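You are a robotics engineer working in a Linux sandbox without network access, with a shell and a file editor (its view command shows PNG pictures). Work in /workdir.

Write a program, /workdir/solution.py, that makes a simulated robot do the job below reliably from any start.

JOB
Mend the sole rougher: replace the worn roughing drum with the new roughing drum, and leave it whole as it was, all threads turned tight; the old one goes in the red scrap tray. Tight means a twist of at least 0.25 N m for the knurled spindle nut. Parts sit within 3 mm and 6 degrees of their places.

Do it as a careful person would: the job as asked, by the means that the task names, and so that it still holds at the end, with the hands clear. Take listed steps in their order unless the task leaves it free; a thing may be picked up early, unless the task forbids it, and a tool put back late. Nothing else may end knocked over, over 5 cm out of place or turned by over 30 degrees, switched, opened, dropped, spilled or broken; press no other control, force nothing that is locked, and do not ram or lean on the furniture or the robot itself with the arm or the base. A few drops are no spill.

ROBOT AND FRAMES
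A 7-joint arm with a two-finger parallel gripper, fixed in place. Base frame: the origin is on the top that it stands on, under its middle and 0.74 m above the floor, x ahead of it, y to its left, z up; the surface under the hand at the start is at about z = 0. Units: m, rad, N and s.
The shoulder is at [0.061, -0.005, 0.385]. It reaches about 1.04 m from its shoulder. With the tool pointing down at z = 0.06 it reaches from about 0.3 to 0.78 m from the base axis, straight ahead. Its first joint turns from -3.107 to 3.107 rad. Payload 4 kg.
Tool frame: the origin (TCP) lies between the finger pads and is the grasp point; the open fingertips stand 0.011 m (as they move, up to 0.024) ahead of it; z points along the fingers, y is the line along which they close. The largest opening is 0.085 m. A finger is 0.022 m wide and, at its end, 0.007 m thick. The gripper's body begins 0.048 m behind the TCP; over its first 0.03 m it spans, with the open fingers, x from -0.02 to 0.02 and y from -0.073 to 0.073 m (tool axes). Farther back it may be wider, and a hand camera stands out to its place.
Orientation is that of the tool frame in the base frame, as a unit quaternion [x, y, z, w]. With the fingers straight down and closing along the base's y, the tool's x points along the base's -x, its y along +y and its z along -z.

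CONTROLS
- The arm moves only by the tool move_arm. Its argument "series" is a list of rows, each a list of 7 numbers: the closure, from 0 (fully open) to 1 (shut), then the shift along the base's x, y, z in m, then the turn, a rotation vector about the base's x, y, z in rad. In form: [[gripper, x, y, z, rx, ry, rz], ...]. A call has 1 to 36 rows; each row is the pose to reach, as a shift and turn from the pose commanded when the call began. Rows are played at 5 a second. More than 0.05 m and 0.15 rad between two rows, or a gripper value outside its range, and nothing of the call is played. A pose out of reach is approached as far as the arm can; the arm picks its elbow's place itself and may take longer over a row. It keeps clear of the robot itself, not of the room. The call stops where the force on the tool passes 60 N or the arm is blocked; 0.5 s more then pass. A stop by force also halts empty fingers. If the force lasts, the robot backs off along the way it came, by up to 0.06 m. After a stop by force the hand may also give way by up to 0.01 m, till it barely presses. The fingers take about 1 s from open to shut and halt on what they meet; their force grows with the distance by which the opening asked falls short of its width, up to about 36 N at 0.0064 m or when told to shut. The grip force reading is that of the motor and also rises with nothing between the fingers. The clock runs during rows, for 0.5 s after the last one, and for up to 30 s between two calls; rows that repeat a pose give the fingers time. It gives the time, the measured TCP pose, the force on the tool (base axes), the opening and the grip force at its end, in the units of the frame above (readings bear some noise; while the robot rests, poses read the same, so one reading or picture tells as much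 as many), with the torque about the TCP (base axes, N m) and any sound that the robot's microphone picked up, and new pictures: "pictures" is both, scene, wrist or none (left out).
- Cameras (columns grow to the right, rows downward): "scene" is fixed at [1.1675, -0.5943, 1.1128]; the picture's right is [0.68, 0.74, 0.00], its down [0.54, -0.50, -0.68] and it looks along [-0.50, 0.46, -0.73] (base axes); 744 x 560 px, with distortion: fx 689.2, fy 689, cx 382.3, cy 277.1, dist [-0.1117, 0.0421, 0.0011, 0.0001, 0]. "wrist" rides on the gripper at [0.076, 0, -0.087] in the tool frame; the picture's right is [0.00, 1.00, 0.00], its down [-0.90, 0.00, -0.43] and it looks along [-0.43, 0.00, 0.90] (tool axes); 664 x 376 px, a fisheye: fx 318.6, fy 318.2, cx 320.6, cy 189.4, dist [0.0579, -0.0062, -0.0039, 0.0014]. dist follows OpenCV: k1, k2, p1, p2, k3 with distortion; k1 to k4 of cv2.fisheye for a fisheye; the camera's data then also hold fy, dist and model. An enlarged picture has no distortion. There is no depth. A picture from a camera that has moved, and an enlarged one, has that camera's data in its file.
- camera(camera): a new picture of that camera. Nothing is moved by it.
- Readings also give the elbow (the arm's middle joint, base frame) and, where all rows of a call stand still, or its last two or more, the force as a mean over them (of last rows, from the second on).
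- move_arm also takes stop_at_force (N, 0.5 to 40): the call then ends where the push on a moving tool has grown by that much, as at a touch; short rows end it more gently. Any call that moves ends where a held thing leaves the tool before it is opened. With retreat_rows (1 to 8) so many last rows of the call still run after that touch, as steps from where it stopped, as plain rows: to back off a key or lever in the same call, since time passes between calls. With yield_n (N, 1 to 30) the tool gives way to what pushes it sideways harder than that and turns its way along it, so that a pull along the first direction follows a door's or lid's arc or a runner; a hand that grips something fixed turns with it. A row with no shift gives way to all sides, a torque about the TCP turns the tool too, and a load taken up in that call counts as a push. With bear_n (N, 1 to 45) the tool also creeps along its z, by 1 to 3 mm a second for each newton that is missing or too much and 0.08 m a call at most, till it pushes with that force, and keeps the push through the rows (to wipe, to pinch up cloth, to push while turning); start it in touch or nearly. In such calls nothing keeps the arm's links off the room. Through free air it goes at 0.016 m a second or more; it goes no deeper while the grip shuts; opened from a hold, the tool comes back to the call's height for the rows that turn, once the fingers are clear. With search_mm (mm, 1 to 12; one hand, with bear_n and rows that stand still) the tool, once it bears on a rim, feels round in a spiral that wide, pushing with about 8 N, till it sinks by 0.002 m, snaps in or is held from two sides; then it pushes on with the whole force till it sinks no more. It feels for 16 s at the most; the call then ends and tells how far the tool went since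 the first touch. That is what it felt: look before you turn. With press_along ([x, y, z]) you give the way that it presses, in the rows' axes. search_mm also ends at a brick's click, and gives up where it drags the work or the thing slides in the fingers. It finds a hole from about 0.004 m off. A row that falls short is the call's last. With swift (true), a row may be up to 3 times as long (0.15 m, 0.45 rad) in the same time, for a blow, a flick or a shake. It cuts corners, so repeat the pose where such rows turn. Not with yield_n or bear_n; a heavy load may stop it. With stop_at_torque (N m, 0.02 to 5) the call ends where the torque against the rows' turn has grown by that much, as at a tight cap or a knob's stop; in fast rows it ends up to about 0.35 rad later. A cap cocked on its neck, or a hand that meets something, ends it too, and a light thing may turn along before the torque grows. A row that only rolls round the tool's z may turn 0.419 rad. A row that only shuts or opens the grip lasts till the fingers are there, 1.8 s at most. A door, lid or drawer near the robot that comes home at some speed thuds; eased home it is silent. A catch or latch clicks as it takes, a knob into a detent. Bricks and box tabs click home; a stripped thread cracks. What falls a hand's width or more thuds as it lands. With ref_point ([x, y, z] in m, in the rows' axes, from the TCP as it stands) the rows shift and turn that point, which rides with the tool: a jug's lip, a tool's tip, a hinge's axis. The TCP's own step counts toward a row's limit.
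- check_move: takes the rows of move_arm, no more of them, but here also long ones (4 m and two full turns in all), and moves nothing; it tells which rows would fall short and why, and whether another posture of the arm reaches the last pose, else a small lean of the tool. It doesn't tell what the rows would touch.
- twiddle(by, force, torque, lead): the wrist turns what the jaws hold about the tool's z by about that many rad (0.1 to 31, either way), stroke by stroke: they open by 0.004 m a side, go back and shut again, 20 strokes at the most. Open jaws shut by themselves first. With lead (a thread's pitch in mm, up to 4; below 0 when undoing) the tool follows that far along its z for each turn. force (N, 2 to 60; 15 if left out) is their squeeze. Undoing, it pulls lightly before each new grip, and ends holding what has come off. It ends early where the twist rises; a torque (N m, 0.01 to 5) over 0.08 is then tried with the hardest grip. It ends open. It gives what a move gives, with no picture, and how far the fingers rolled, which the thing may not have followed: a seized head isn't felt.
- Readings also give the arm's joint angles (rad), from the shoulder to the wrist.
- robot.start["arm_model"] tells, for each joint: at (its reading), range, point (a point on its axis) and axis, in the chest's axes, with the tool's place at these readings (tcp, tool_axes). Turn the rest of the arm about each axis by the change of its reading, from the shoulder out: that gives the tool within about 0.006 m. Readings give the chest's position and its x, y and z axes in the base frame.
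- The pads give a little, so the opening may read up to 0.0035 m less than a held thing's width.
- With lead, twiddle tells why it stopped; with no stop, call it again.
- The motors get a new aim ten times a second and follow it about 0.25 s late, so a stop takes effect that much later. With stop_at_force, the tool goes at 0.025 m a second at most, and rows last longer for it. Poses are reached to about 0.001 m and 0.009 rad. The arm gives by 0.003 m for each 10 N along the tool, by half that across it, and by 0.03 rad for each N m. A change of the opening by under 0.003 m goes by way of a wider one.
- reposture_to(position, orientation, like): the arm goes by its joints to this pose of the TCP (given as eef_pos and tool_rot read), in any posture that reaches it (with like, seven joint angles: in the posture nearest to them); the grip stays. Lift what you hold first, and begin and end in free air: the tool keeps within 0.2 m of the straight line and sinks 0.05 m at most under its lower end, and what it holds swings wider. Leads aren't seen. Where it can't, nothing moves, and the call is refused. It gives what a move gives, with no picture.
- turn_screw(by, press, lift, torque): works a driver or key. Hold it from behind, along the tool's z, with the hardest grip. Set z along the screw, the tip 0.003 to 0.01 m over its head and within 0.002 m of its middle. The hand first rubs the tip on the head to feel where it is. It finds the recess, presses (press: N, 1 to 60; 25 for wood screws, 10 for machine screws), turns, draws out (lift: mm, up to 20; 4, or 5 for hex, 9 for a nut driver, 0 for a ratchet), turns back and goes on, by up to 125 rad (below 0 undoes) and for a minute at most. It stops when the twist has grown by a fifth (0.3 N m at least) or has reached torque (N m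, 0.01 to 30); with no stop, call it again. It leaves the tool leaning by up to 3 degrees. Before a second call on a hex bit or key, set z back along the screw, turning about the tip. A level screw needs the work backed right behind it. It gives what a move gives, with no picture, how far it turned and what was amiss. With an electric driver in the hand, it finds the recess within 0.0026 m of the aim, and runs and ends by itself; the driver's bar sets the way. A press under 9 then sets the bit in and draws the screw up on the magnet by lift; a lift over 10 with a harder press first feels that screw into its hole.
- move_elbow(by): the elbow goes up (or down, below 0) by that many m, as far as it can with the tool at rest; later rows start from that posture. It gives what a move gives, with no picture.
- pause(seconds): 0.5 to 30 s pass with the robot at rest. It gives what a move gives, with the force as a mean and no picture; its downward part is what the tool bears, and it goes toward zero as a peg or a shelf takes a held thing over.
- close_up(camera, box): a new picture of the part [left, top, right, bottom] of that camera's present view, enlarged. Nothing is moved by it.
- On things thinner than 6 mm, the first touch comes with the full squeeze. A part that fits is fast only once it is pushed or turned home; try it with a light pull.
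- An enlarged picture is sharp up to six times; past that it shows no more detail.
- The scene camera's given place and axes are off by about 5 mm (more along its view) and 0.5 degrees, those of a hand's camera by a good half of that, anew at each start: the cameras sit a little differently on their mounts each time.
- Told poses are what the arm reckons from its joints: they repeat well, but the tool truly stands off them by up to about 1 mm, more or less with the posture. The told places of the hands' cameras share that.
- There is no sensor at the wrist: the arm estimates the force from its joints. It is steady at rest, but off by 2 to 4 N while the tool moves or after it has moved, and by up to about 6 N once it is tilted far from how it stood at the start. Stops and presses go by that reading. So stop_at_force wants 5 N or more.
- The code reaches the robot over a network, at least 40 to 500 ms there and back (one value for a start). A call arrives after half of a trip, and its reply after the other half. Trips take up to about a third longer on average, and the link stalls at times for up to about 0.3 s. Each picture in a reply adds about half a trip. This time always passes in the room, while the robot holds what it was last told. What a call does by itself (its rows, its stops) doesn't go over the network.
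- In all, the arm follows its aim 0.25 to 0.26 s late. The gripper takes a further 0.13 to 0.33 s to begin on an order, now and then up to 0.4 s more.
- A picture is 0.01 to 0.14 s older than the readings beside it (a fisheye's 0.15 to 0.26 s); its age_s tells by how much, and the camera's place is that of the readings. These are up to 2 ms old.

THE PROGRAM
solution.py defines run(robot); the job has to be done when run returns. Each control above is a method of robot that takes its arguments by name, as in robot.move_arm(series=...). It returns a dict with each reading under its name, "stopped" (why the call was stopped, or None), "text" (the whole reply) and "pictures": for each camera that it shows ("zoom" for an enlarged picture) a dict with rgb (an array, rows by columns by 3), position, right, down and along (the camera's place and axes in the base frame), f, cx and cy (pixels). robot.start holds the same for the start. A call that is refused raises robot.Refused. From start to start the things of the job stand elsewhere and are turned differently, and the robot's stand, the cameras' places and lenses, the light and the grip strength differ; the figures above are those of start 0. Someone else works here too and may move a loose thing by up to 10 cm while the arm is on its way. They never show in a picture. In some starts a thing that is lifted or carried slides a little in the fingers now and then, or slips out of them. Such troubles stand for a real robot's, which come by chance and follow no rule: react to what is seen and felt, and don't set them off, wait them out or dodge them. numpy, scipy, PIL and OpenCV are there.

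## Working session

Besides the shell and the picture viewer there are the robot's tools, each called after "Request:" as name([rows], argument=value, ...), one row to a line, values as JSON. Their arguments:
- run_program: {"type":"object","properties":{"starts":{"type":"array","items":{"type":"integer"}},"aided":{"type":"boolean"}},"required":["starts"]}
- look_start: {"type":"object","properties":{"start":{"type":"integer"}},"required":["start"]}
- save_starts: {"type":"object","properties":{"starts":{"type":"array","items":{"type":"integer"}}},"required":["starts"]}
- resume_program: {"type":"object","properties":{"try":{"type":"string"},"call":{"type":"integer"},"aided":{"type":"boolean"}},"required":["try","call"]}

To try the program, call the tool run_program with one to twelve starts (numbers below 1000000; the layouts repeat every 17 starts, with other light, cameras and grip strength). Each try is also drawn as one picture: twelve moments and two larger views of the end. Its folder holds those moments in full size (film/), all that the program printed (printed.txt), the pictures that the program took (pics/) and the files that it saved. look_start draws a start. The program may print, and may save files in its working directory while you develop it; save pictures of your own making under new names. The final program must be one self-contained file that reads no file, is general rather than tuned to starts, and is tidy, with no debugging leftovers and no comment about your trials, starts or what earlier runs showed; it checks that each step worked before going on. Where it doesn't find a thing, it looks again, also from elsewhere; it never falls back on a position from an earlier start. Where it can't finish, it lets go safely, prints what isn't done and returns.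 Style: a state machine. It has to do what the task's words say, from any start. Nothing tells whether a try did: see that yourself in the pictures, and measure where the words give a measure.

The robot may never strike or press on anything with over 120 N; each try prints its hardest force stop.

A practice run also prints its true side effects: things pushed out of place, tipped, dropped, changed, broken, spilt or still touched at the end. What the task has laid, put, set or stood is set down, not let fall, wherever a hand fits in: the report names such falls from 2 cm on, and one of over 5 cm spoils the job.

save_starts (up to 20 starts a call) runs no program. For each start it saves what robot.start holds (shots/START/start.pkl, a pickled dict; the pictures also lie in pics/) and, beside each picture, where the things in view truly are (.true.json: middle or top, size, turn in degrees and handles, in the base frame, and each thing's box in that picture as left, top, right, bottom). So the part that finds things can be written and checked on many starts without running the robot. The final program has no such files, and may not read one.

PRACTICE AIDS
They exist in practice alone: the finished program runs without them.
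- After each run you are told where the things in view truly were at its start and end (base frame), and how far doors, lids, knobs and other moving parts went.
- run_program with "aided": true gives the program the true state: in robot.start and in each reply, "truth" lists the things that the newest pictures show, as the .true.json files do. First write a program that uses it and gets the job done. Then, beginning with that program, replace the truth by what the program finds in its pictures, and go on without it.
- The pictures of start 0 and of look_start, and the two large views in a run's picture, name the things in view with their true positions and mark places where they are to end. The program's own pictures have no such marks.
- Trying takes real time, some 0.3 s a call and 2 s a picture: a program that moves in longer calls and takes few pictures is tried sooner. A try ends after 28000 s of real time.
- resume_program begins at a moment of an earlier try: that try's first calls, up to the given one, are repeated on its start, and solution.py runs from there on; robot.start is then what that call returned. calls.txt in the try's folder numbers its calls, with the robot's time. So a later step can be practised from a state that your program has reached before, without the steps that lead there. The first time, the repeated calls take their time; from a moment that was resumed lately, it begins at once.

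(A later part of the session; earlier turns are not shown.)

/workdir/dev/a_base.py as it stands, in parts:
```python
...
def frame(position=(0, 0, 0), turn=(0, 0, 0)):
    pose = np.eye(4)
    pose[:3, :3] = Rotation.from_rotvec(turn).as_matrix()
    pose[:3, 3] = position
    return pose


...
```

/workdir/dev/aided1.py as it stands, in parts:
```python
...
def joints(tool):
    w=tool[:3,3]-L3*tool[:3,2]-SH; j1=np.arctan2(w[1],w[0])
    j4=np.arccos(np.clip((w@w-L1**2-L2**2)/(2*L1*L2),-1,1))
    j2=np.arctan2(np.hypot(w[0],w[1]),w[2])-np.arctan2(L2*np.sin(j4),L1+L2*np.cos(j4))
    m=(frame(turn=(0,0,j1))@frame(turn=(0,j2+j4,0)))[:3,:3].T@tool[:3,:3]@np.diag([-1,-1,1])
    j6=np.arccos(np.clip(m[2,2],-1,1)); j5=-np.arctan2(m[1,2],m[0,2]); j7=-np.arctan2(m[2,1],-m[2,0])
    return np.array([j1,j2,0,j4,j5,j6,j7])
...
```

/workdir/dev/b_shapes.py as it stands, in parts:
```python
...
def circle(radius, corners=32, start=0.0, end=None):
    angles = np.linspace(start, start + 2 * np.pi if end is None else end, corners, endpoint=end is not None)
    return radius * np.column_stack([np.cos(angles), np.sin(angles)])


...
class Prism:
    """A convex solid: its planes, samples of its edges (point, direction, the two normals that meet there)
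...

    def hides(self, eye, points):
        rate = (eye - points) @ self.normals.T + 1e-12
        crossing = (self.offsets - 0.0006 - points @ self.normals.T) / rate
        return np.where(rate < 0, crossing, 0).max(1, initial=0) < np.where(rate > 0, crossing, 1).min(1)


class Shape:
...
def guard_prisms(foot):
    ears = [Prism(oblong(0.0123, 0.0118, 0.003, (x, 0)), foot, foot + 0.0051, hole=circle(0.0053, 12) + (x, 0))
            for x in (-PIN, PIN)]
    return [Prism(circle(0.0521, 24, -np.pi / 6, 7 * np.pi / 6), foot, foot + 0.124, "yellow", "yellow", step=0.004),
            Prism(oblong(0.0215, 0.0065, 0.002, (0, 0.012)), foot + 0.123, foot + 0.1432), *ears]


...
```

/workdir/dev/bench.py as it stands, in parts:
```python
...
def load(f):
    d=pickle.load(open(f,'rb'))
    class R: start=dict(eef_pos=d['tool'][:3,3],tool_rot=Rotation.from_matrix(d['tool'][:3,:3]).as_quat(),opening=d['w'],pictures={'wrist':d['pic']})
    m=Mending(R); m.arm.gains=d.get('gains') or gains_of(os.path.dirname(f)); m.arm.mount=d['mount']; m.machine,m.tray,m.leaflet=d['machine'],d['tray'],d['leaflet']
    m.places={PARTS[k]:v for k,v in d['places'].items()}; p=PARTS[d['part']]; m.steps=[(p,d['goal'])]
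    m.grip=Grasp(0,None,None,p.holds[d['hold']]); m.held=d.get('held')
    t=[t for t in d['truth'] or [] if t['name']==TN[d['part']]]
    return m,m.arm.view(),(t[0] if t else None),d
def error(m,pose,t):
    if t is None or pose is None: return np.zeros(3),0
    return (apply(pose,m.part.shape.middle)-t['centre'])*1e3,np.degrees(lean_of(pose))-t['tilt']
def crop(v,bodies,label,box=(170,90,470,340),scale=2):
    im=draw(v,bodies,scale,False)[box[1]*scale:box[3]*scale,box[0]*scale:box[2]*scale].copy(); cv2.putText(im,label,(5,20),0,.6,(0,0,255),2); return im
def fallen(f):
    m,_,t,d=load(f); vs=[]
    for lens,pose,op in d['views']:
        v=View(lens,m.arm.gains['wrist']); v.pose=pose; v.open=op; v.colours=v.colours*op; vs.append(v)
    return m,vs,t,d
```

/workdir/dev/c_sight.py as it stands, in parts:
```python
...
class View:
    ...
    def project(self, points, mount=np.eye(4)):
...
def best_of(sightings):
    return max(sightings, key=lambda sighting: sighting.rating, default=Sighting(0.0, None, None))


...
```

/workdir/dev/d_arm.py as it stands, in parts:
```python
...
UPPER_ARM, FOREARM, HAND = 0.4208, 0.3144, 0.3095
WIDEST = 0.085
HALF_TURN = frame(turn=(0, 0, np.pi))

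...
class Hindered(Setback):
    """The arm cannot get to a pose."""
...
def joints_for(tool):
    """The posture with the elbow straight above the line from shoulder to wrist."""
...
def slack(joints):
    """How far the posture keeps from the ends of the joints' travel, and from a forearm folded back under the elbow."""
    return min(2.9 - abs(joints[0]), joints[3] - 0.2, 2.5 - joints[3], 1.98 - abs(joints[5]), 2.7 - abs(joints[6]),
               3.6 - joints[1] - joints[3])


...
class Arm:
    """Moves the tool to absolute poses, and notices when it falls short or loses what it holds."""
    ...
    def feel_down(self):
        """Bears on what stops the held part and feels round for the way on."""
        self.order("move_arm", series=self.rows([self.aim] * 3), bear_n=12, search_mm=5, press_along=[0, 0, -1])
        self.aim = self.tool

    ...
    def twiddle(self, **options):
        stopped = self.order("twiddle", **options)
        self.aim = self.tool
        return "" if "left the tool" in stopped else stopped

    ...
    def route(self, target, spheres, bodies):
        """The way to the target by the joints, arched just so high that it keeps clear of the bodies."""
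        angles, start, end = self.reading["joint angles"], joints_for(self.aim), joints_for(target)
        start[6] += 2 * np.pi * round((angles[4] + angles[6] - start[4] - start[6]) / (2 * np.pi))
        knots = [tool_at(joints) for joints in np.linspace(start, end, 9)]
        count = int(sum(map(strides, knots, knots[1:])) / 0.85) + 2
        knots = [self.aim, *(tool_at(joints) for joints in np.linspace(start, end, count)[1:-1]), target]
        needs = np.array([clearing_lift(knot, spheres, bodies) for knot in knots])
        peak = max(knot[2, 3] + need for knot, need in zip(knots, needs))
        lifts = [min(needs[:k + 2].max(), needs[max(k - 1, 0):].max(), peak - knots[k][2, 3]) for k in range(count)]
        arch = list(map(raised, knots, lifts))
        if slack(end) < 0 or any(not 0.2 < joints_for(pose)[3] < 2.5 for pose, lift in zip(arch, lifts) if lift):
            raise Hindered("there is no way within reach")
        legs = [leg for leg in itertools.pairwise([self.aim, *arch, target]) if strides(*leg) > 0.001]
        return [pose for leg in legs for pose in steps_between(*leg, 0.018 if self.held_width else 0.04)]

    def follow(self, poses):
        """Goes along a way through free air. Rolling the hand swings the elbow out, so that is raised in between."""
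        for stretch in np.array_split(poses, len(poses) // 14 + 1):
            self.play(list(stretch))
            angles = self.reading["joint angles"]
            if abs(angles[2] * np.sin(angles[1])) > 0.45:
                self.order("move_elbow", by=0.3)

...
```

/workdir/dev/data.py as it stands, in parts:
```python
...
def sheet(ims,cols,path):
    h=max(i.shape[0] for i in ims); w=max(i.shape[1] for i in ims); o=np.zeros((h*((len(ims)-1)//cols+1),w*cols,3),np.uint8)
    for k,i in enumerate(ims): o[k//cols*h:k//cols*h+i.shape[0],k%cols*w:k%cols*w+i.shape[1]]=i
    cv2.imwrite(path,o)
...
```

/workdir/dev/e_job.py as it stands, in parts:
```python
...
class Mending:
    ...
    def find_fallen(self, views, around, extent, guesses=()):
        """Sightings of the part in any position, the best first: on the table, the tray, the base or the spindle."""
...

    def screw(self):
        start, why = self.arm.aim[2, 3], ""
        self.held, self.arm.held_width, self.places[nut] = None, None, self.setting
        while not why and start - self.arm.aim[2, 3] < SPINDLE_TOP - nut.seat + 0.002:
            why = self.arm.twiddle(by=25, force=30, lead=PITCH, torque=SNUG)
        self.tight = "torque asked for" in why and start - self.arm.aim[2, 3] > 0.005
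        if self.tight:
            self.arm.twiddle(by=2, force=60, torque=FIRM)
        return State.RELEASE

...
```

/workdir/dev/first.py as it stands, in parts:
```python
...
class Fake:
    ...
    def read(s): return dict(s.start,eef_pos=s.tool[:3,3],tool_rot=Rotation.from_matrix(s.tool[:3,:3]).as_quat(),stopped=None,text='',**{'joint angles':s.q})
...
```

Request:
resume_program(try="041_start503", call=206, aided=true)

```text
start 503: the program ran to its end; ended at 799 s after 56 calls; force stops 0; side effects: ro nut is still touched; picture: runs/044_start503/film.png
truly, at the start (base frame, m): new roughing drum middle [0.62, -0.01, 0.018], turned 159.0 degrees; spindle spacer middle [0.32, 0.145, 0.085], turned 0.0 degrees; brass brush middle [0.32, 0.145, 0.104], turned 0.0 degrees; clamp flange middle [0.32, 0.145, 0.122], turned 0.0 degrees; spindle guard middle [0.32, 0.158, 0.107], turned 0.0 degrees; knurled spindle nut middle [0.32, 0.145, 0.137], turned 0.0 degrees; worn roughing drum middle [0.32, 0.145, 0.06], turned 0.0 degrees; red scrap tray top [0.6, 0.207, 0.004], turned 19.0 degrees
truly, at the end (base frame, m): new roughing drum middle [0.321, 0.145, 0.06], turned 129.0 degrees; brass brush middle [0.32, 0.145, 0.104], turned 7.0 degrees; clamp flange middle [0.32, 0.144, 0.122], turned -7.0 degrees; spindle guard middle [0.453, -0.002, 0.073], turned 0.0 degrees; knurled spindle nut middle [0.32, 0.145, 0.159], turned 174.0 degrees; worn roughing drum middle [0.598, 0.209, 0.022], turned 69.0 degrees; red scrap tray top [0.6, 0.207, 0.004], turned 19.0 degrees; leaflet middle [0.183, 0.385, 0.133], turned -18.0 degrees; red scrap tray middle [0.6, 0.207, 0.02], turned 19.0 degrees
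topped in row 3: it sank and bears again, or is held from two sides; the commanded pose is now the measured one']
     [([0.32, 0.145, 0.147], 0)]
press (-2, 0) [-1.00e-01  4.00e-01  1.61e+02] [1.1, -0.1, 0.4] 0.036 []
   feel [-1.000e-01  4.000e-01  1.607e+02] [0.9, 0.3, -1.4] 0.036 ['the tool went since the first touch: [0.0001, 0.0, -0.0003]', 'stopped in row 3: it sank and bears again, or is held from two sides; the commanded pose is now the measured one']
     [([0.32, 0.145, 0.147], 0)]
press (-3, 0) [ -0.6   0.4 161.6] [3.7, -0.6, 0.8] 0.036 []
   feel [ -1.2  -0.7 160.7] [1.5, 0.7, -0.5] 0.036 ['the tool went since the first touch: [0.0005, -0.0006, 0.0001]', 'stopped in row 3: it sank and bears again, or is held from two sides; the commanded pose is now the measured one']
     [([0.32, 0.144, 0.148], 1)]
press (-4, 0) [ -1.5  -0.3 160.5] [4.5, -1.8, 0.0] 0.036 []
   feel [ -1.3  -0.3 160.2] [1.1, -0.2, 0.3] 0.036 ['the tool went since the first touch: [0.0002, 0.0, -0.0003]', 'stopped in row 3: it sank and bears again, or is held from two sides; the commanded pose is now the measured one']
     [([0.32, 0.145, 0.147], 0)]
press (-5, 0) [ -2.1  -0.4 161.1] [4.8, -1.4, -0.9] 0.036 []
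   feel [ -1.   -1.  159.5] [0.7, -0.4, 0.1] 0.036 ['the tool went since the first touch: [0.0009, -0.0004, 0.0]', 'stopped in row 3: it sank and bears again, or is held from two sides; the commanded pose is now the measured one']
     [([0.32, 0.145, 0.148], 0)]
press (-1.5, 1.5) [-1.00e+00 -1.00e-01  1.61e+02] [1.6, -5.3, 2.5] 0.036 []
   feel [ -1.   -0.3 160.6] [0.8, -0.9, -0.8] 0.036 ['the tool went since the first touch: [0.0, -0.0001, -0.0004]', 'stopped in row 3: it sank and bears again, or is held from two sides; the commanded pose is now the measured one']
     [([0.32, 0.145, 0.147], 0)]
press (-1.5, -1.5) [-1.200e+00 -1.000e-01  1.605e+02] [0.0, 2.0, 0.3] 0.036 []
   feel [ -1.2   0.  160.4] [3.0, -0.5, 0.0] 0.036 ['the tool went since the first touch: [0.0, 0.0001, -0.0001]', 'stopped in row 3: it sank and bears again, or is held from two sides; the commanded pose is now the measured one']
     [([0.32, 0.145, 0.147], 0)]
press (1, 0) [-4.000e-01 -1.000e-01  1.609e+02] [-1.7, -1.1, -0.7] 0.036 []
   feel [ -0.7   0.  159.6] [0.8, 0.6, -0.5] 0.036 ['the tool went since the first touch: [-0.0001, 0.0, -0.0003]', 'stopped in row 3: it sank and bears again, or is held from two sides; the commanded pose is now the measured one']
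     [([0.32, 0.145, 0.147], 0)]
```

```bash
cd /workdir; head -9 runs/044_start503/printed.txt | cut -c1-260
```

```text
start [  0.8   0.  184.5] [2.2, -0.1, -1.3] 0.0365 []
     [([0.322, 0.145, 0.167], 0)]
press (0, 0) [  0.3   0.8 161.4] [3.3, 0.8, -6.6] 0.036 []
   feel [  0.5   1.1 161.7] [2.7, -1.7, -0.7] 0.036 ['the tool went since the first touch: [-0.0005, 0.0007, 0.0001]', 'stopped in row 3: it sank and bears again, or is held from two sides; the commanded pose is now the measured one']
     [([0.32, 0.145, 0.148], 1)]
press (-1, 0) [1.000e-01 6.000e-01 1.614e+02] [2.4, 1.1, -1.1] 0.036 []
   feel [  0.2   0.6 161.1] [1.7, 1.0, -1.7] 0.036 ['the tool went since the first touch: [0.0001, 0.0, -0.0003]', 'stopped in row 3: it sank and bears again, or is held from two sides; the commanded pose is now the measured one']
     [([0.32, 0.145, 0.147], 0)]
press (-2, 0) [-1.00e-01  4.00e-01  1.61e+02] [1.1, -0.1, 0.4] 0.036 []
```

```bash
cd /workdir && cat dev/a_base.py dev/b_shapes.py dev/c_sight.py dev/d_arm.py > solution.py && cat >> solution.py <<'E'
def run(robot):
    np.set_printoptions(suppress=True)
    a=Arm(robot); a.width=0.036-0.0055; a.held_width=0.036
    def say(t):
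        x=a.reading; ex=[l[:200] for l in x['text'].split('\n') if l and not l.startswith('joints allow') and l.split(':')[0] not in ('mean force','time_s','eef_pos','tool_rot','contact_force','moment','opening','grasp_force','joint angles','elbow','chest position','chest axes')]
        print(t,np.round((np.array(x['eef_pos'])-(.32,.145,0))*1e3,1),x['contact_force'],x['opening'],[e for e in ex if 'as much as' not in e])
    def tr():
        x=robot.camera(camera='wrist'); print('    ',[(t['centre'],t['tilt']) for t in x['truth'] if 'nut' in t['name']])
    say('start'); tr(); a.feel_down(); say('feel'); tr(); a.held_width=None
    why=''
    while not why:
        why=a.twiddle(by=25,force=30,lead=1.75,torque=.35); say('tw'); tr()
E
```

```text
(no output)
```

Request:
resume_program(try="041_start503", call=207, aided=true)

```text
start 503: the program ran to its end; ended at 883 s after 9 calls; force stops 0; side effects: none; picture: runs/045_start503/film.png
truly, at the start (base frame, m): new roughing drum middle [0.62, -0.01, 0.018], turned 159.0 degrees; spindle spacer middle [0.32, 0.145, 0.085], turned 0.0 degrees; brass brush middle [0.32, 0.145, 0.104], turned 0.0 degrees; clamp flange middle [0.32, 0.145, 0.122], turned 0.0 degrees; spindle guard middle [0.32, 0.158, 0.107], turned 0.0 degrees; knurled spindle nut middle [0.32, 0.145, 0.137], turned 0.0 degrees; worn roughing drum middle [0.32, 0.145, 0.06], turned 0.0 degrees; red scrap tray top [0.6, 0.207, 0.004], turned 19.0 degrees
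truly, at the end (base frame, m): new roughing drum middle [0.321, 0.145, 0.06], turned 129.0 degrees; brass brush middle [0.32, 0.145, 0.104], turned 7.0 degrees; clamp flange middle [0.32, 0.144, 0.122], turned -7.0 degrees; spindle guard middle [0.453, -0.002, 0.073], turned 0.0 degrees; knurled spindle nut middle [0.32, 0.145, 0.137], turned 155.0 degrees; worn roughing drum middle [0.598, 0.209, 0.022], turned 69.0 degrees; red scrap tray top [0.6, 0.207, 0.004], turned 19.0 degrees; leaflet middle [0.183, 0.385, 0.133], turned -18.0 degrees; red scrap tray middle [0.6, 0.207, 0.02], turned 19.0 degrees
start [  1.3   0.2 166.1] [1.3, 0.3, -2.2] 0.0365 []
     [([0.321, 0.145, 0.15], 2)]
feel [  0.5   0.6 161.4] [-1.9, 5.4, 7.3] 0.036 ['the tool went since the first touch: [0.0002, 0.0001, -0.002]']
     [([0.32, 0.145, 0.147], 0)]
tw [ -0.2  -0.3 158.5] [2.2, -0.3, -0.7] 0.054 ['fingers rolled: 16.581', 'strokes: 6']
     [([0.32, 0.145, 0.143], 0)]
tw [ -1.    0.2 154.9] [2.1, 0.5, -0.3] 0.054 ['fingers rolled: 12.566', 'strokes: 5']
     [([0.32, 0.145, 0.139], 0)]
tw [ -0.6   0.1 151.8] [1.3, -0.6, -0.8] 0.0545 ['fingers rolled: 8.744', 'strokes: 5', 'stopped: the twist at the wrist rose to the torque asked for']
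     [([0.32, 0.145, 0.137], 0)]
```

```bash
cd /workdir && python3 - <<'E'
p='/workdir/dev/e_job.py'; s=open(p).read()
s=s.replace('''    def screw(self):
        start, why = self.arm.aim[2, 3], ""
''','''    def screw(self):
        """Feels the nut into the mouth of the thread, so that it stays on when the fingers let go between strokes."""
        self.arm.feel_down()
        start, why = self.arm.aim[2, 3], ""
''')
s=s.replace('start - self.arm.aim[2, 3] > 0.005','start - self.arm.aim[2, 3] > 0.003')
open(p,'w').write(s)
p='/workdir/dev/d_arm.py'; s=open(p).read()
s=s.replace("WIDEST = 0.085\n","LEAST_BEND, MOST_BEND = 0.35, 2.5  # of the elbow, which may turn over when it is straighter\nWIDEST = 0.085\n")
s=s.replace('''    return min(2.9 - abs(joints[0]), joints[3] - 0.2, 2.5 - joints[3], 1.98 - abs(joints[5]), 2.7 - abs(joints[6]),
               3.6 - joints[1] - joints[3])
''','''    return min(2.9 - abs(joints[0]), joints[3] - LEAST_BEND, MOST_BEND - joints[3], 3.6 - joints[1] - joints[3],
               1.98 - abs(joints[5]), 2.7 - abs(joints[6]))
''')
s=s.replace('''        if slack(end) < 0 or any(not 0.2 < joints_for(pose)[3] < 2.5 for pose, lift in zip(arch, lifts) if lift):
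''','''        bends = [joints_for(pose)[3] for pose, lift in zip(arch, lifts) if lift]
        if slack(end) < 0 or not all(LEAST_BEND < bend < MOST_BEND for bend in bends):
''')
s=s.replace('''            if abs(angles[2] * np.sin(angles[1])) > 0.45:
''','''            if angles[3] < 0:
                raise Hindered("the elbow has turned over")
            if abs(angles[2] * np.sin(angles[1])) > 0.45:
''')
open(p,'w').write(s)
E
(OMP_NUM_THREADS=1 python3 dev/plan.py $(seq 0 16) > /tmp/plan_after.txt 2>&1; diff <(sed 's/[0-9.]*s$//' /tmp/plan_before.txt) <(sed 's/[0-9.]*s$//' /tmp/plan_after.txt) | head -20; grep -c "BAD\|FAIL" /tmp/plan_after.txt) &
cat > /tmp/g1.py <<'E'
exec(open('/workdir/dev/bench.py').read())
import sys
seen=set()
for f in sorted(glob.glob('/workdir/runs/02[45]_start*/fallen_*.pkl')):
    d=pickle.load(open(f,'rb'))
    if d['part']!='guard': continue
    t=[t for t in d['truth'] or [] if t['name']=='spindle guard']
    if not t: continue
    key=(f[14:24],tuple(t[0]['centre']),len(d['args']))
    print(f[14:],len(d['views']),len(d['args']),d['args'][1],t[0]['centre'],t[0]['tilt'],t[0]['yaw']) if key not in seen else 0; seen.add(key)
E
OMP_NUM_THREADS=1 python3 /tmp/g1.py; wait; cat dev/data.py | sed -n 5,84p
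```

```text
025_start0/fallen_025.pkl 3 2 0.3 [0.493, 0.132, 0.053] 108 -12.0
025_start0/fallen_031.pkl 3 3 0.015 [0.493, 0.132, 0.053] 108 -12.0
025_start0/fallen_101.pkl 3 2 0.3 [0.482, 0.136, 0.053] 107 -6.0
025_start0/fallen_107.pkl 3 3 0.015 [0.482, 0.136, 0.053] 107 -6.0
025_start1/fallen_028.pkl 3 2 0.3 [0.265, 0.106, 0.053] 107 105.0
025_start1/fallen_034.pkl 3 3 0.015 [0.265, 0.106, 0.053] 107 105.0
025_start2/fallen_025.pkl 3 2 0.3 [0.536, 0.005, 0.039] 90 -135.0
025_start2/fallen_031.pkl 3 3 0.015 [0.536, 0.005, 0.039] 90 -135.0
025_start2/fallen_083.pkl 3 2 0.3 [0.672, -1.216, -0.701] 90 177.0
025_start3/fallen_028.pkl 3 2 0.3 [-0.004, 0.612, -0.701] 90 -54.0
025_start4/fallen_027.pkl 3 2 0.3 [0.77, -0.22, 0.039] 90 -14.0
025_start4/fallen_033.pkl 3 3 0.015 [0.77, -0.22, 0.039] 90 -14.0
025_start5/fallen_025.pkl 3 2 0.3 [-0.081, -0.661, 0.039] 90 90.0
025_start5/fallen_031.pkl 3 3 0.015 [-0.081, -0.661, 0.039] 90 90.0
025_start6/fallen_027.pkl 3 2 0.3 [0.349, -0.396, 0.039] 90 8.0
025_start6/fallen_033.pkl 3 3 0.015 [0.349, -0.396, 0.039] 90 8.0
025_start6/fallen_069.pkl 3 2 0.3 [0.442, -0.07, 0.039] 90 77.0
025_start6/fallen_075.pkl 3 3 0.015 [0.442, -0.07, 0.039] 90 77.0
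025_start6/fallen_122.pkl 3 2 0.3 [0.419, -0.077, 0.054] 110 14.0
025_start6/fallen_128.pkl 3 3 0.015 [0.419, -0.077, 0.054] 110 14.0
025_start8/fallen_029.pkl 3 2 0.3 [0.594, 0.03, 0.073] 0 1.0
025_start8/fallen_035.pkl 3 3 0.015 [0.594, 0.03, 0.073] 0 1.0
025_start8/fallen_052.pkl 3 2 0.3 [0.385, 0.058, 0.057] 114 -17.0
025_start8/fallen_058.pkl 3 3 0.015 [0.385, 0.058, 0.057] 114 -17.0
95,96c95,96
<    worn drum put in the scrap tray  cost 2.82 tilt -0.61 [ 1.12  1.34  1.29 -0.05] -> [ 1.36  0.83  1.36 -0.73] 8 12 
<    new drum fitted to the machine  cost 2.25 tilt -0.61 [ 1.42  0.71  0.88 -1.56] -> [ 1.12  1.34  1.29 -0.05] 8 20 
---
>    worn drum put in the scrap tray  cost 2.84 tilt -0.61 [ 1.12  1.34  1.29 -0.05] -> [1.14 1.48 0.76 0.8 ] 8 21 
>    new drum fitted to the machine  cost 2.25 tilt -0.61 [ 1.42  0.71  0.88 -1.56] -> [ 1.12  1.34  1.29 -0.05] 37 20 
0
NAMES={'guard':'spindle guard','nut':'knurled spindle nut','flange':'clamp flange','brush':'brass brush','spacer':'spindle spacer','worn':'worn roughing drum','new':'new roughing drum'}
SH={'guard':GUARD,'nut':NUT,'flange':FLANGE,'brush':BRUSH,'spacer':SPACER,'worn':WORN_DRUM,'new':NEW_DRUM}
ONE=np.ones(3)
def loadpic(path):
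    d=json.load(open(path.replace('.png','.json'))); d['rgb']=cv2.imread(path)[:,:,::-1].copy()
    if 'model' not in d or d['model'] is None: d['model']='radial'; d['dist']=[0]*5; d['fy']=d['f']
    return d
def entries(run):
    L=json.load(open(run+'/log.json')); files=sorted(glob.glob(run+'/pics/*.png')); out=[]; i=0
    for l in L:
        for c in l['cams']:
            f=files[i]; i+=1
            out.append(dict(l,cam=f.split('_')[-1][:-4],file=f))
    return out
def view(e):
    p=loadpic(e['file'])
    return View(p,ONE) if e['cam']=='scene' else View(p,ONE,np.array(e['tool']),e['w'])
def truth(e,k):
    for t in e['truth'] or []:
        if t['name']==NAMES[k]:
            p=upright(*t['centre'][:2],t['centre'][2]-t['size'][2]/2,np.radians(t['yaw']))
            return p@frame((0,-0.013,0)) if k=='guard' else p
def machine(es):
    g=truth(es[0],'guard'); w=truth(es[0],'worn'); return upright(*w[:2,3],0,yaw_of(g))
def draw(v,bodies,scale=2,mask=True):
    im=cv2.resize(np.ascontiguousarray(v.lens['rgb'][:,:,::-1]),None,fx=scale,fy=scale,interpolation=cv2.INTER_CUBIC)
    if mask:
        for c in cv2.findContours((v.open<.5).astype(np.uint8),cv2.RETR_LIST,cv2.CHAIN_APPROX_NONE)[0]: cv2.polylines(im,[c*scale],True,(255,255,0),1)
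    for s,p in bodies:
        P=apply(p,s.edges_facing(apply(inverse(p),v.pose[:3,3]))[:,0]); P=P[~hidden_by(bodies,v.pose[:3,3],P)]
        for u in v.project(P):
            if np.abs(u).max()<5000: cv2.circle(im,tuple(np.round(((u+.5)*scale-.5)*8).astype(int)),8,(255,0,255),-1,cv2.LINE_AA,3)
    return im
def sheet(ims,cols,path):
    h=max(i.shape[0] for i in ims); w=max(i.shape[1] for i in ims); o=np.zeros((h*((len(ims)-1)//cols+1),w*cols,3),np.uint8)
    for k,i in enumerate(ims): o[k//cols*h:k//cols*h+i.shape[0],k%cols*w:k%cols*w+i.shape[1]]=i
    cv2.imwrite(path,o)
RUNS=[r for r in sorted(glob.glob('/workdir/runs/009_*')+glob.glob('/workdir/runs/010_*'))]
def ortho(v,pose,z,hx,hy,res,grid=.01):
    a=np.arange(-hx,hx,res); b=np.arange(hy,-hy,-res); A,B=np.meshgrid(a,b)
    im=cv2.remap(np.ascontiguousarray(v.lens['rgb'][:,:,::-1]),v.project(apply(pose,np.stack([A,B,A*0+z],-1))).astype(np.float32),None,cv2.INTER_CUBIC)
    for x in np.arange(-int(hx/grid),int(hx/grid)+1)*grid:
        for y in np.arange(-int(hy/grid),int(hy/grid)+1)*grid:
            cv2.circle(im,(int(round((x+hx)/res)),int(round((hy-y)/res))),2 if abs(x/.05-round(x/.05))<1e-6 and abs(y/.05-round(y/.05))<1e-6 else 1,(255,0,255),-1)
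    return im
def shot(k):
    st=pickle.load(open(f'/workdir/shots/{k}/start.pkl','rb'))
    tr=[]
    for c in ('scene','wrist'):
        d=json.load(open(f'/workdir/shots/{k}/pics/000_{c}.true.json')); tr+=d if isinstance(d,list) else d['things']
    tool=frame(st['eef_pos'],Rotation.from_quat(st['tool_rot']).as_rotvec())
    return dict(truth=tr),View(st['pictures']['scene'],ONE),View(st['pictures']['wrist'],ONE,tool,st['opening'])
def other(e,name):
    for t in e['truth'] or []:
        if name in t['name']: return upright(*t.get('top',t.get('centre'))[:2],0,np.radians(t['yaw']))
def calibrate(es):
    m=machine(es); sv=[view(e) for e in es if e['tag']=='survey']
    s=fit(MACHINE,m,sv,[.003,.003,.0003,0,0,.05],[],[.003]*3+[.006]*3,(10,8,6,4,3,2,2)); return s
def cview(e,mount):
    p=loadpic(e['file'])
    return View(p,ONE) if e['cam']=='scene' else View(p,ONE,np.array(e['tool']),e['w'],mount)
def coord(f,p,steps):
    p=list(p)
    for st in steps:
        for k in range(len(p)):
            xs=np.array([-2,-1,0,1,2])*st; ys=[]
            for x in xs: q=list(p); q[k]+=x; ys.append(f(q))
            a,b,c=np.polyfit(xs,ys,2); p[k]+=float(np.clip(-b/2/a,-2*st,2*st)) if a<0 else xs[np.argmax(ys)]
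    return p
def sup(v,s,p,o=()):
    pts,n,f,m=v.match(s,p,o,2,np.eye(4)); miss=((v.project(apply(p,pts))-f)*n).sum(1); return np.minimum(2.5*m,1)*np.exp(-miss**2)

def gains_of(run):
    f=run+'/gains.json'
    if not os.path.exists(f):
        es=entries(run); m=Mending.__new__(Mending); m.machine=machine(es); m.tray=m.leaflet=None; m.places={guard:raised(m.machine,.034)}
        m.spots=apply(m.machine,BENCH.reshape(-1,3)); m.arm=type('A',(),dict(gains={'wrist':ONE,'scene':ONE}))
        for c in ('wrist','scene'): m.balance(c,[view(e) for e in es if e['tag'].startswith('survey') and e['cam']==c][:6 if c=='wrist' else 1])
        json.dump({k:v.tolist() for k,v in m.arm.gains.items()},open(f,'w'))
    return {k:np.array(v) for k,v in json.load(open(f)).items()}
```

```bash
cd /workdir && cat > /tmp/g2.py <<'E'
exec(open('/workdir/dev/bench.py').read())
import sys
F='0/025 1/028 2/025 4/027 5/025 6/027 6/069 6/122 8/052 0/031 1/034 2/031 4/033 5/031 6/033 6/075 6/128 8/058'.split()
ims=[]
for a in F[int(sys.argv[1])*9:][:9]:
    f='/workdir/runs/025_start%s/fallen_%s.pkl'%tuple(a.split('/'))
    m,vs,t,d=fallen(f); p=m.part; t0=time.time(); args=d['args']
    if len(args)==2: vs=vs[:2]; args=(args[0],.35); m.places[guard]=frame(args[0]*(1,1,0))
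    s=best_of(m.find_fallen(vs,*args))
    print(a,'rated %.2f'%s.rating,error(m,s.pose,t),'%.0fs'%(time.time()-t0),flush=True)
    for v in vs[:2]:
        c=v.project(np.array(t['centre'])).astype(int); r=130 if len(args)==3 else 65; box=(max(c[0]-r,0),max(c[1]-r,0)); box=box+(box[0]+2*r,box[1]+2*r)
        ims.append(crop(v,[(p.shape,s.pose)] if s.pose is not None else [],a+' %.2f'%s.rating,box,1 if r>100 else 2) if 0 else cv2.resize(crop(v,[(p.shape,s.pose)] if s.pose is not None else [],a+' %.2f'%s.rating,box,2),None,fx=80/r,fy=80/r,interpolation=cv2.INTER_AREA))
sheet(ims,6,f'/tmp/g{sys.argv[1]}.png')
E
OMP_NUM_THREADS=1 python3 /tmp/g2.py 0 > /tmp/g0.txt & OMP_NUM_THREADS=1 python3 /tmp/g2.py 1 > /tmp/g1.txt; wait; cat /tmp/g0.txt /tmp/g1.txt
```

```text
0/025 rated 0.36 (array([  2.01,   5.93, -16.65]), np.float64(-15.5287850587967)) 58s
1/028 rated 0.41 (array([22.3 , -7.47, 16.44]), np.float64(4.4427513513785755)) 51s
2/025 rated 0.57 (array([-18.65,  15.8 ,  21.62]), np.float64(0.7714785548077003)) 66s
4/027 rated 0.55 (array([ -6.39, -21.11,  29.54]), np.float64(-3.2200928094353714)) 60s
5/025 rated 0.52 (array([ 2.03, -1.56, -0.29]), np.float64(-1.2103532136844706)) 59s
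6/027 rated 0.76 (array([0.79, 1.16, 1.43]), np.float64(-0.22026648129531168)) 18s
6/069 rated 0.67 (array([-0.23, -0.87,  0.87]), np.float64(-0.4178175120922134)) 19s
6/122 rated 0.52 (array([ 0.21,  0.03, -3.08]), np.float64(2.2333608201571877)) 71s
8/052 rated 0.55 (array([-0.28, -0.69, -2.88]), np.float64(-1.315035382419623)) 67s
0/031 rated 0.41 (array([11.3 ,  3.84, 19.07]), np.float64(-0.17516144800570999)) 9s
1/034 rated 0.31 (array([-4.19, -3.41, 12.84]), np.float64(7.0926507931763325)) 21s
2/031 rated 0.59 (array([ 0.13, -0.07, -0.49]), np.float64(1.074818229395163)) 10s
4/033 rated 0.67 (array([-0.92, -0.77, -0.5 ]), np.float64(-0.39409987443058014)) 10s
5/031 rated 0.64 (array([ 0.82, -0.14,  0.04]), np.float64(-0.5981164148314946)) 10s
6/033 rated 0.74 (array([0.25, 0.14, 0.11]), np.float64(0.45086120506870486)) 3s
6/075 rated 0.70 (array([0.61, 0.05, 0.12]), np.float64(-0.47776304336970554)) 11s
6/128 rated 0.52 (array([ 1.87,  0.67, -0.52]), np.float64(1.7494092670895895)) 20s
8/058 rated 0.57 (array([-1.81, -2.56, -2.67]), np.float64(-0.46072002429737324)) 9s
```

View /tmp/g1.png

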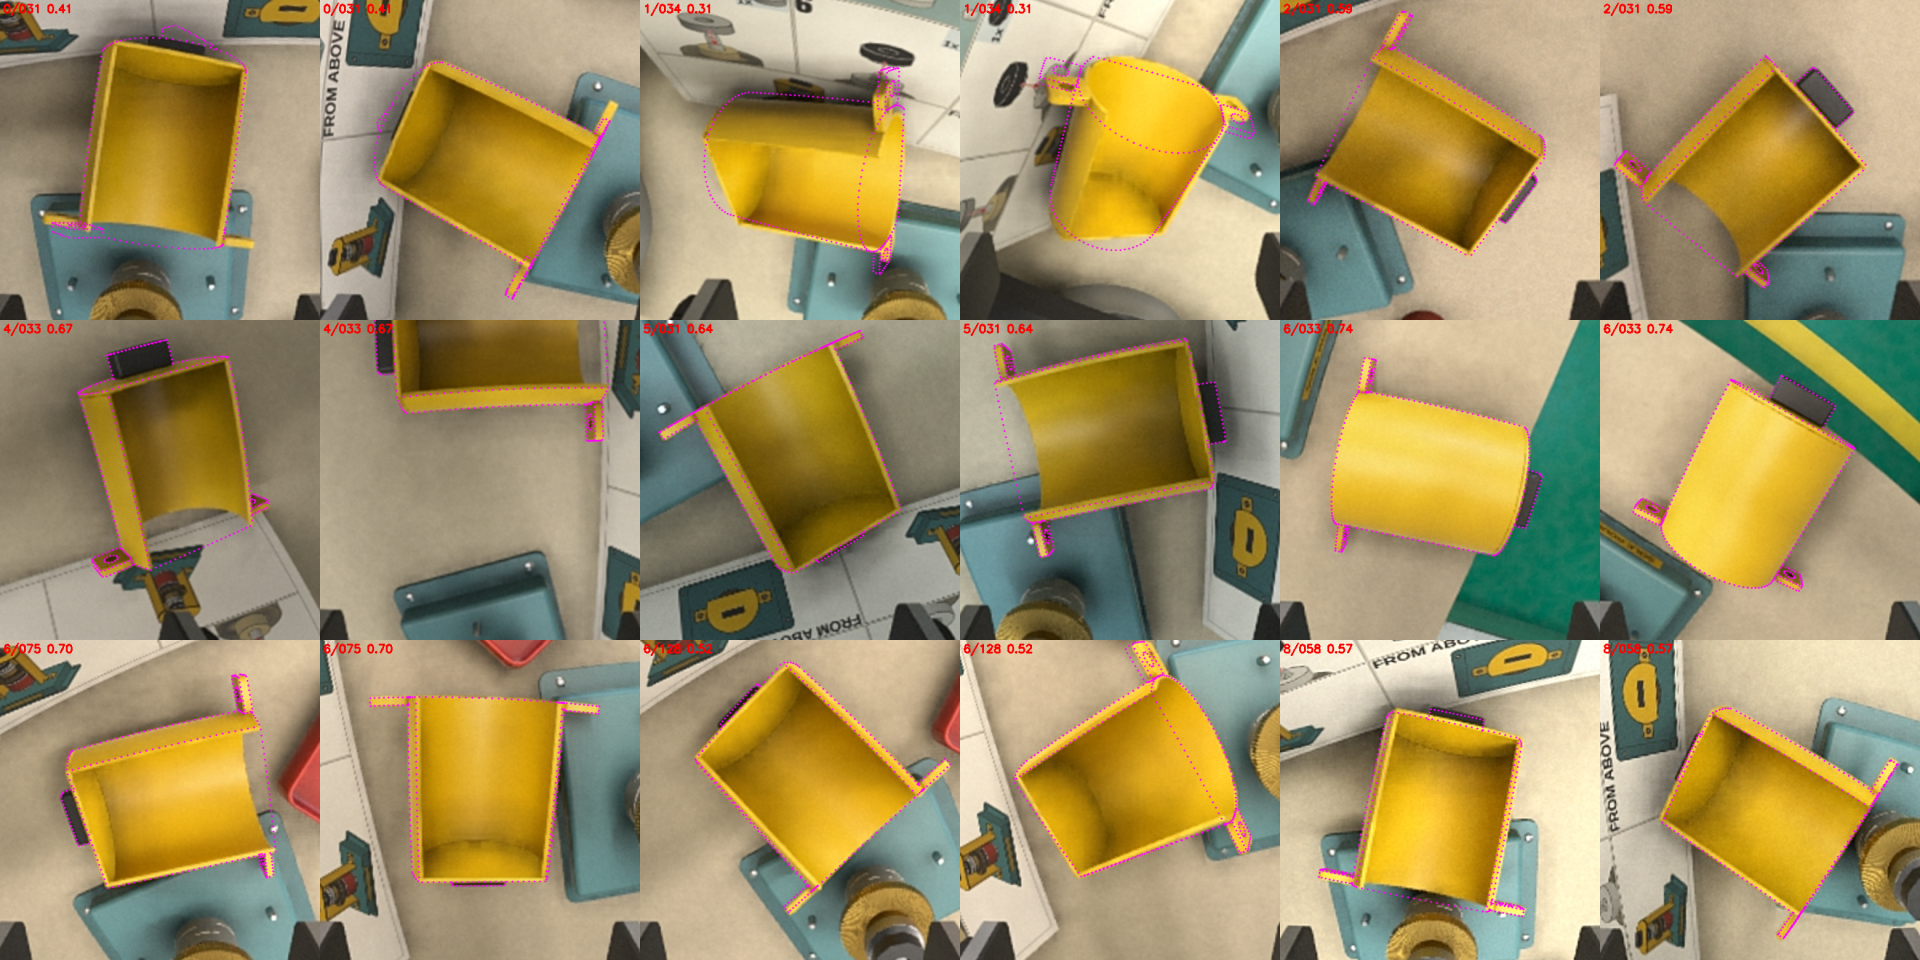

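```bash
cd /workdir && python3 - <<'E'
p='/workdir/dev/b_shapes.py'; s=open(p).read()
s=s.replace('''    def hides(self, eye, points):
        rate = (eye - points) @ self.normals.T + 1e-12
        crossing = (self.offsets - 0.0006 - points @ self.normals.T) / rate
        return np.where(rate < 0, crossing, 0).max(1, initial=0) < np.where(rate > 0, crossing, 1).min(1)

''','''    def crossings(self, eye, points):
        """How far along the rays from the points to the eye each plane is passed inwards, and how far outwards."""
        rate = (eye - points) @ self.normals.T + 1e-12
        crossing = (self.offsets - 0.0006 - points @ self.normals.T) / rate
        return np.where(rate < 0, crossing, 0), np.where(rate > 0, crossing, 1)

    def hides(self, eye, points):
        inwards, outwards = self.crossings(eye, points)
        return inwards.max(1, initial=0) < outwards.min(1)


class Hood(Prism):
    """A prism with a cavity, which is open below and along the last side of its outline."""

    def __init__(self, outline, bottom, top, colour, cavity):
        super().__init__(outline, bottom, top, colour, colour, step=0.004)
        edges, creases = np.vstack([self.edges, cavity.edges]), np.r_[self.creases, cavity.creases]
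        openings = self.normals[[-3, -1]]
        self.closed, closed = ((normals @ openings.T).max(-1) < 0.999 for normals in (self.normals, edges[:, 2:]))
        edges[len(self.edges):, 2:][closed[len(self.edges):]] *= -1
        self.edges, self.creases = edges[closed.any(1)], creases[closed.any(1)]

    def hides(self, eye, points):
        inwards, outwards = self.crossings(eye, points)
        walled = self.closed[inwards.argmax(1)] & (inwards.max(1) > 0) | self.closed[outwards.argmin(1)]
        return walled & (inwards.max(1, initial=0) < outwards.min(1))

''')
s=s.replace('''    return [Prism(circle(0.0521, 24, -np.pi / 6, 7 * np.pi / 6), foot, foot + 0.124, "yellow", "yellow", step=0.004),
''','''    outside, inside = (circle(radius, 24, -beyond, np.pi + beyond) for radius, beyond in ((0.0521, 0.524), (0.049, 0.561)))
    return [Hood(outside, foot, foot + 0.124, "yellow", Prism(inside, foot, foot + 0.121, step=0.004)),
''')
open(p,'w').write(s)
E
OMP_NUM_THREADS=1 python3 /tmp/g2.py 0 > /tmp/g0.txt & OMP_NUM_THREADS=1 python3 /tmp/g2.py 1 > /tmp/g1.txt; cat /tmp/g1.txt
```

```text
0/031 rated 0.32 (array([-21.35,  -9.73,  27.72]), np.float64(-19.055935402594315)) 11s
1/034 rated 0.35 (array([ 1.85, -3.13, -1.45]), np.float64(2.88844673418798)) 22s
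2/031 rated 0.64 (array([ 0.37, -0.22, -0.15]), np.float64(0.7752699119519662)) 11s
4/033 rated 0.63 (array([-0.89, -0.81, -0.89]), np.float64(0.46379097095810096)) 11s
5/031 rated 0.69 (array([ 0.68, -0.14, -0.13]), np.float64(0.4649895396646997)) 12s
6/033 rated 0.74 (array([0.25, 0.14, 0.1 ]), np.float64(0.4441477948993082)) 4s
6/075 rated 0.69 (array([0.79, 0.01, 0.06]), np.float64(0.19411003779646308)) 12s
6/128 rated 0.50 (array([1.94, 0.44, 0.27]), np.float64(1.4671567260872393)) 20s
8/058 rated 0.71 (array([-1.46, -1.04,  0.32]), np.float64(0.14465182620365624)) 10s
```

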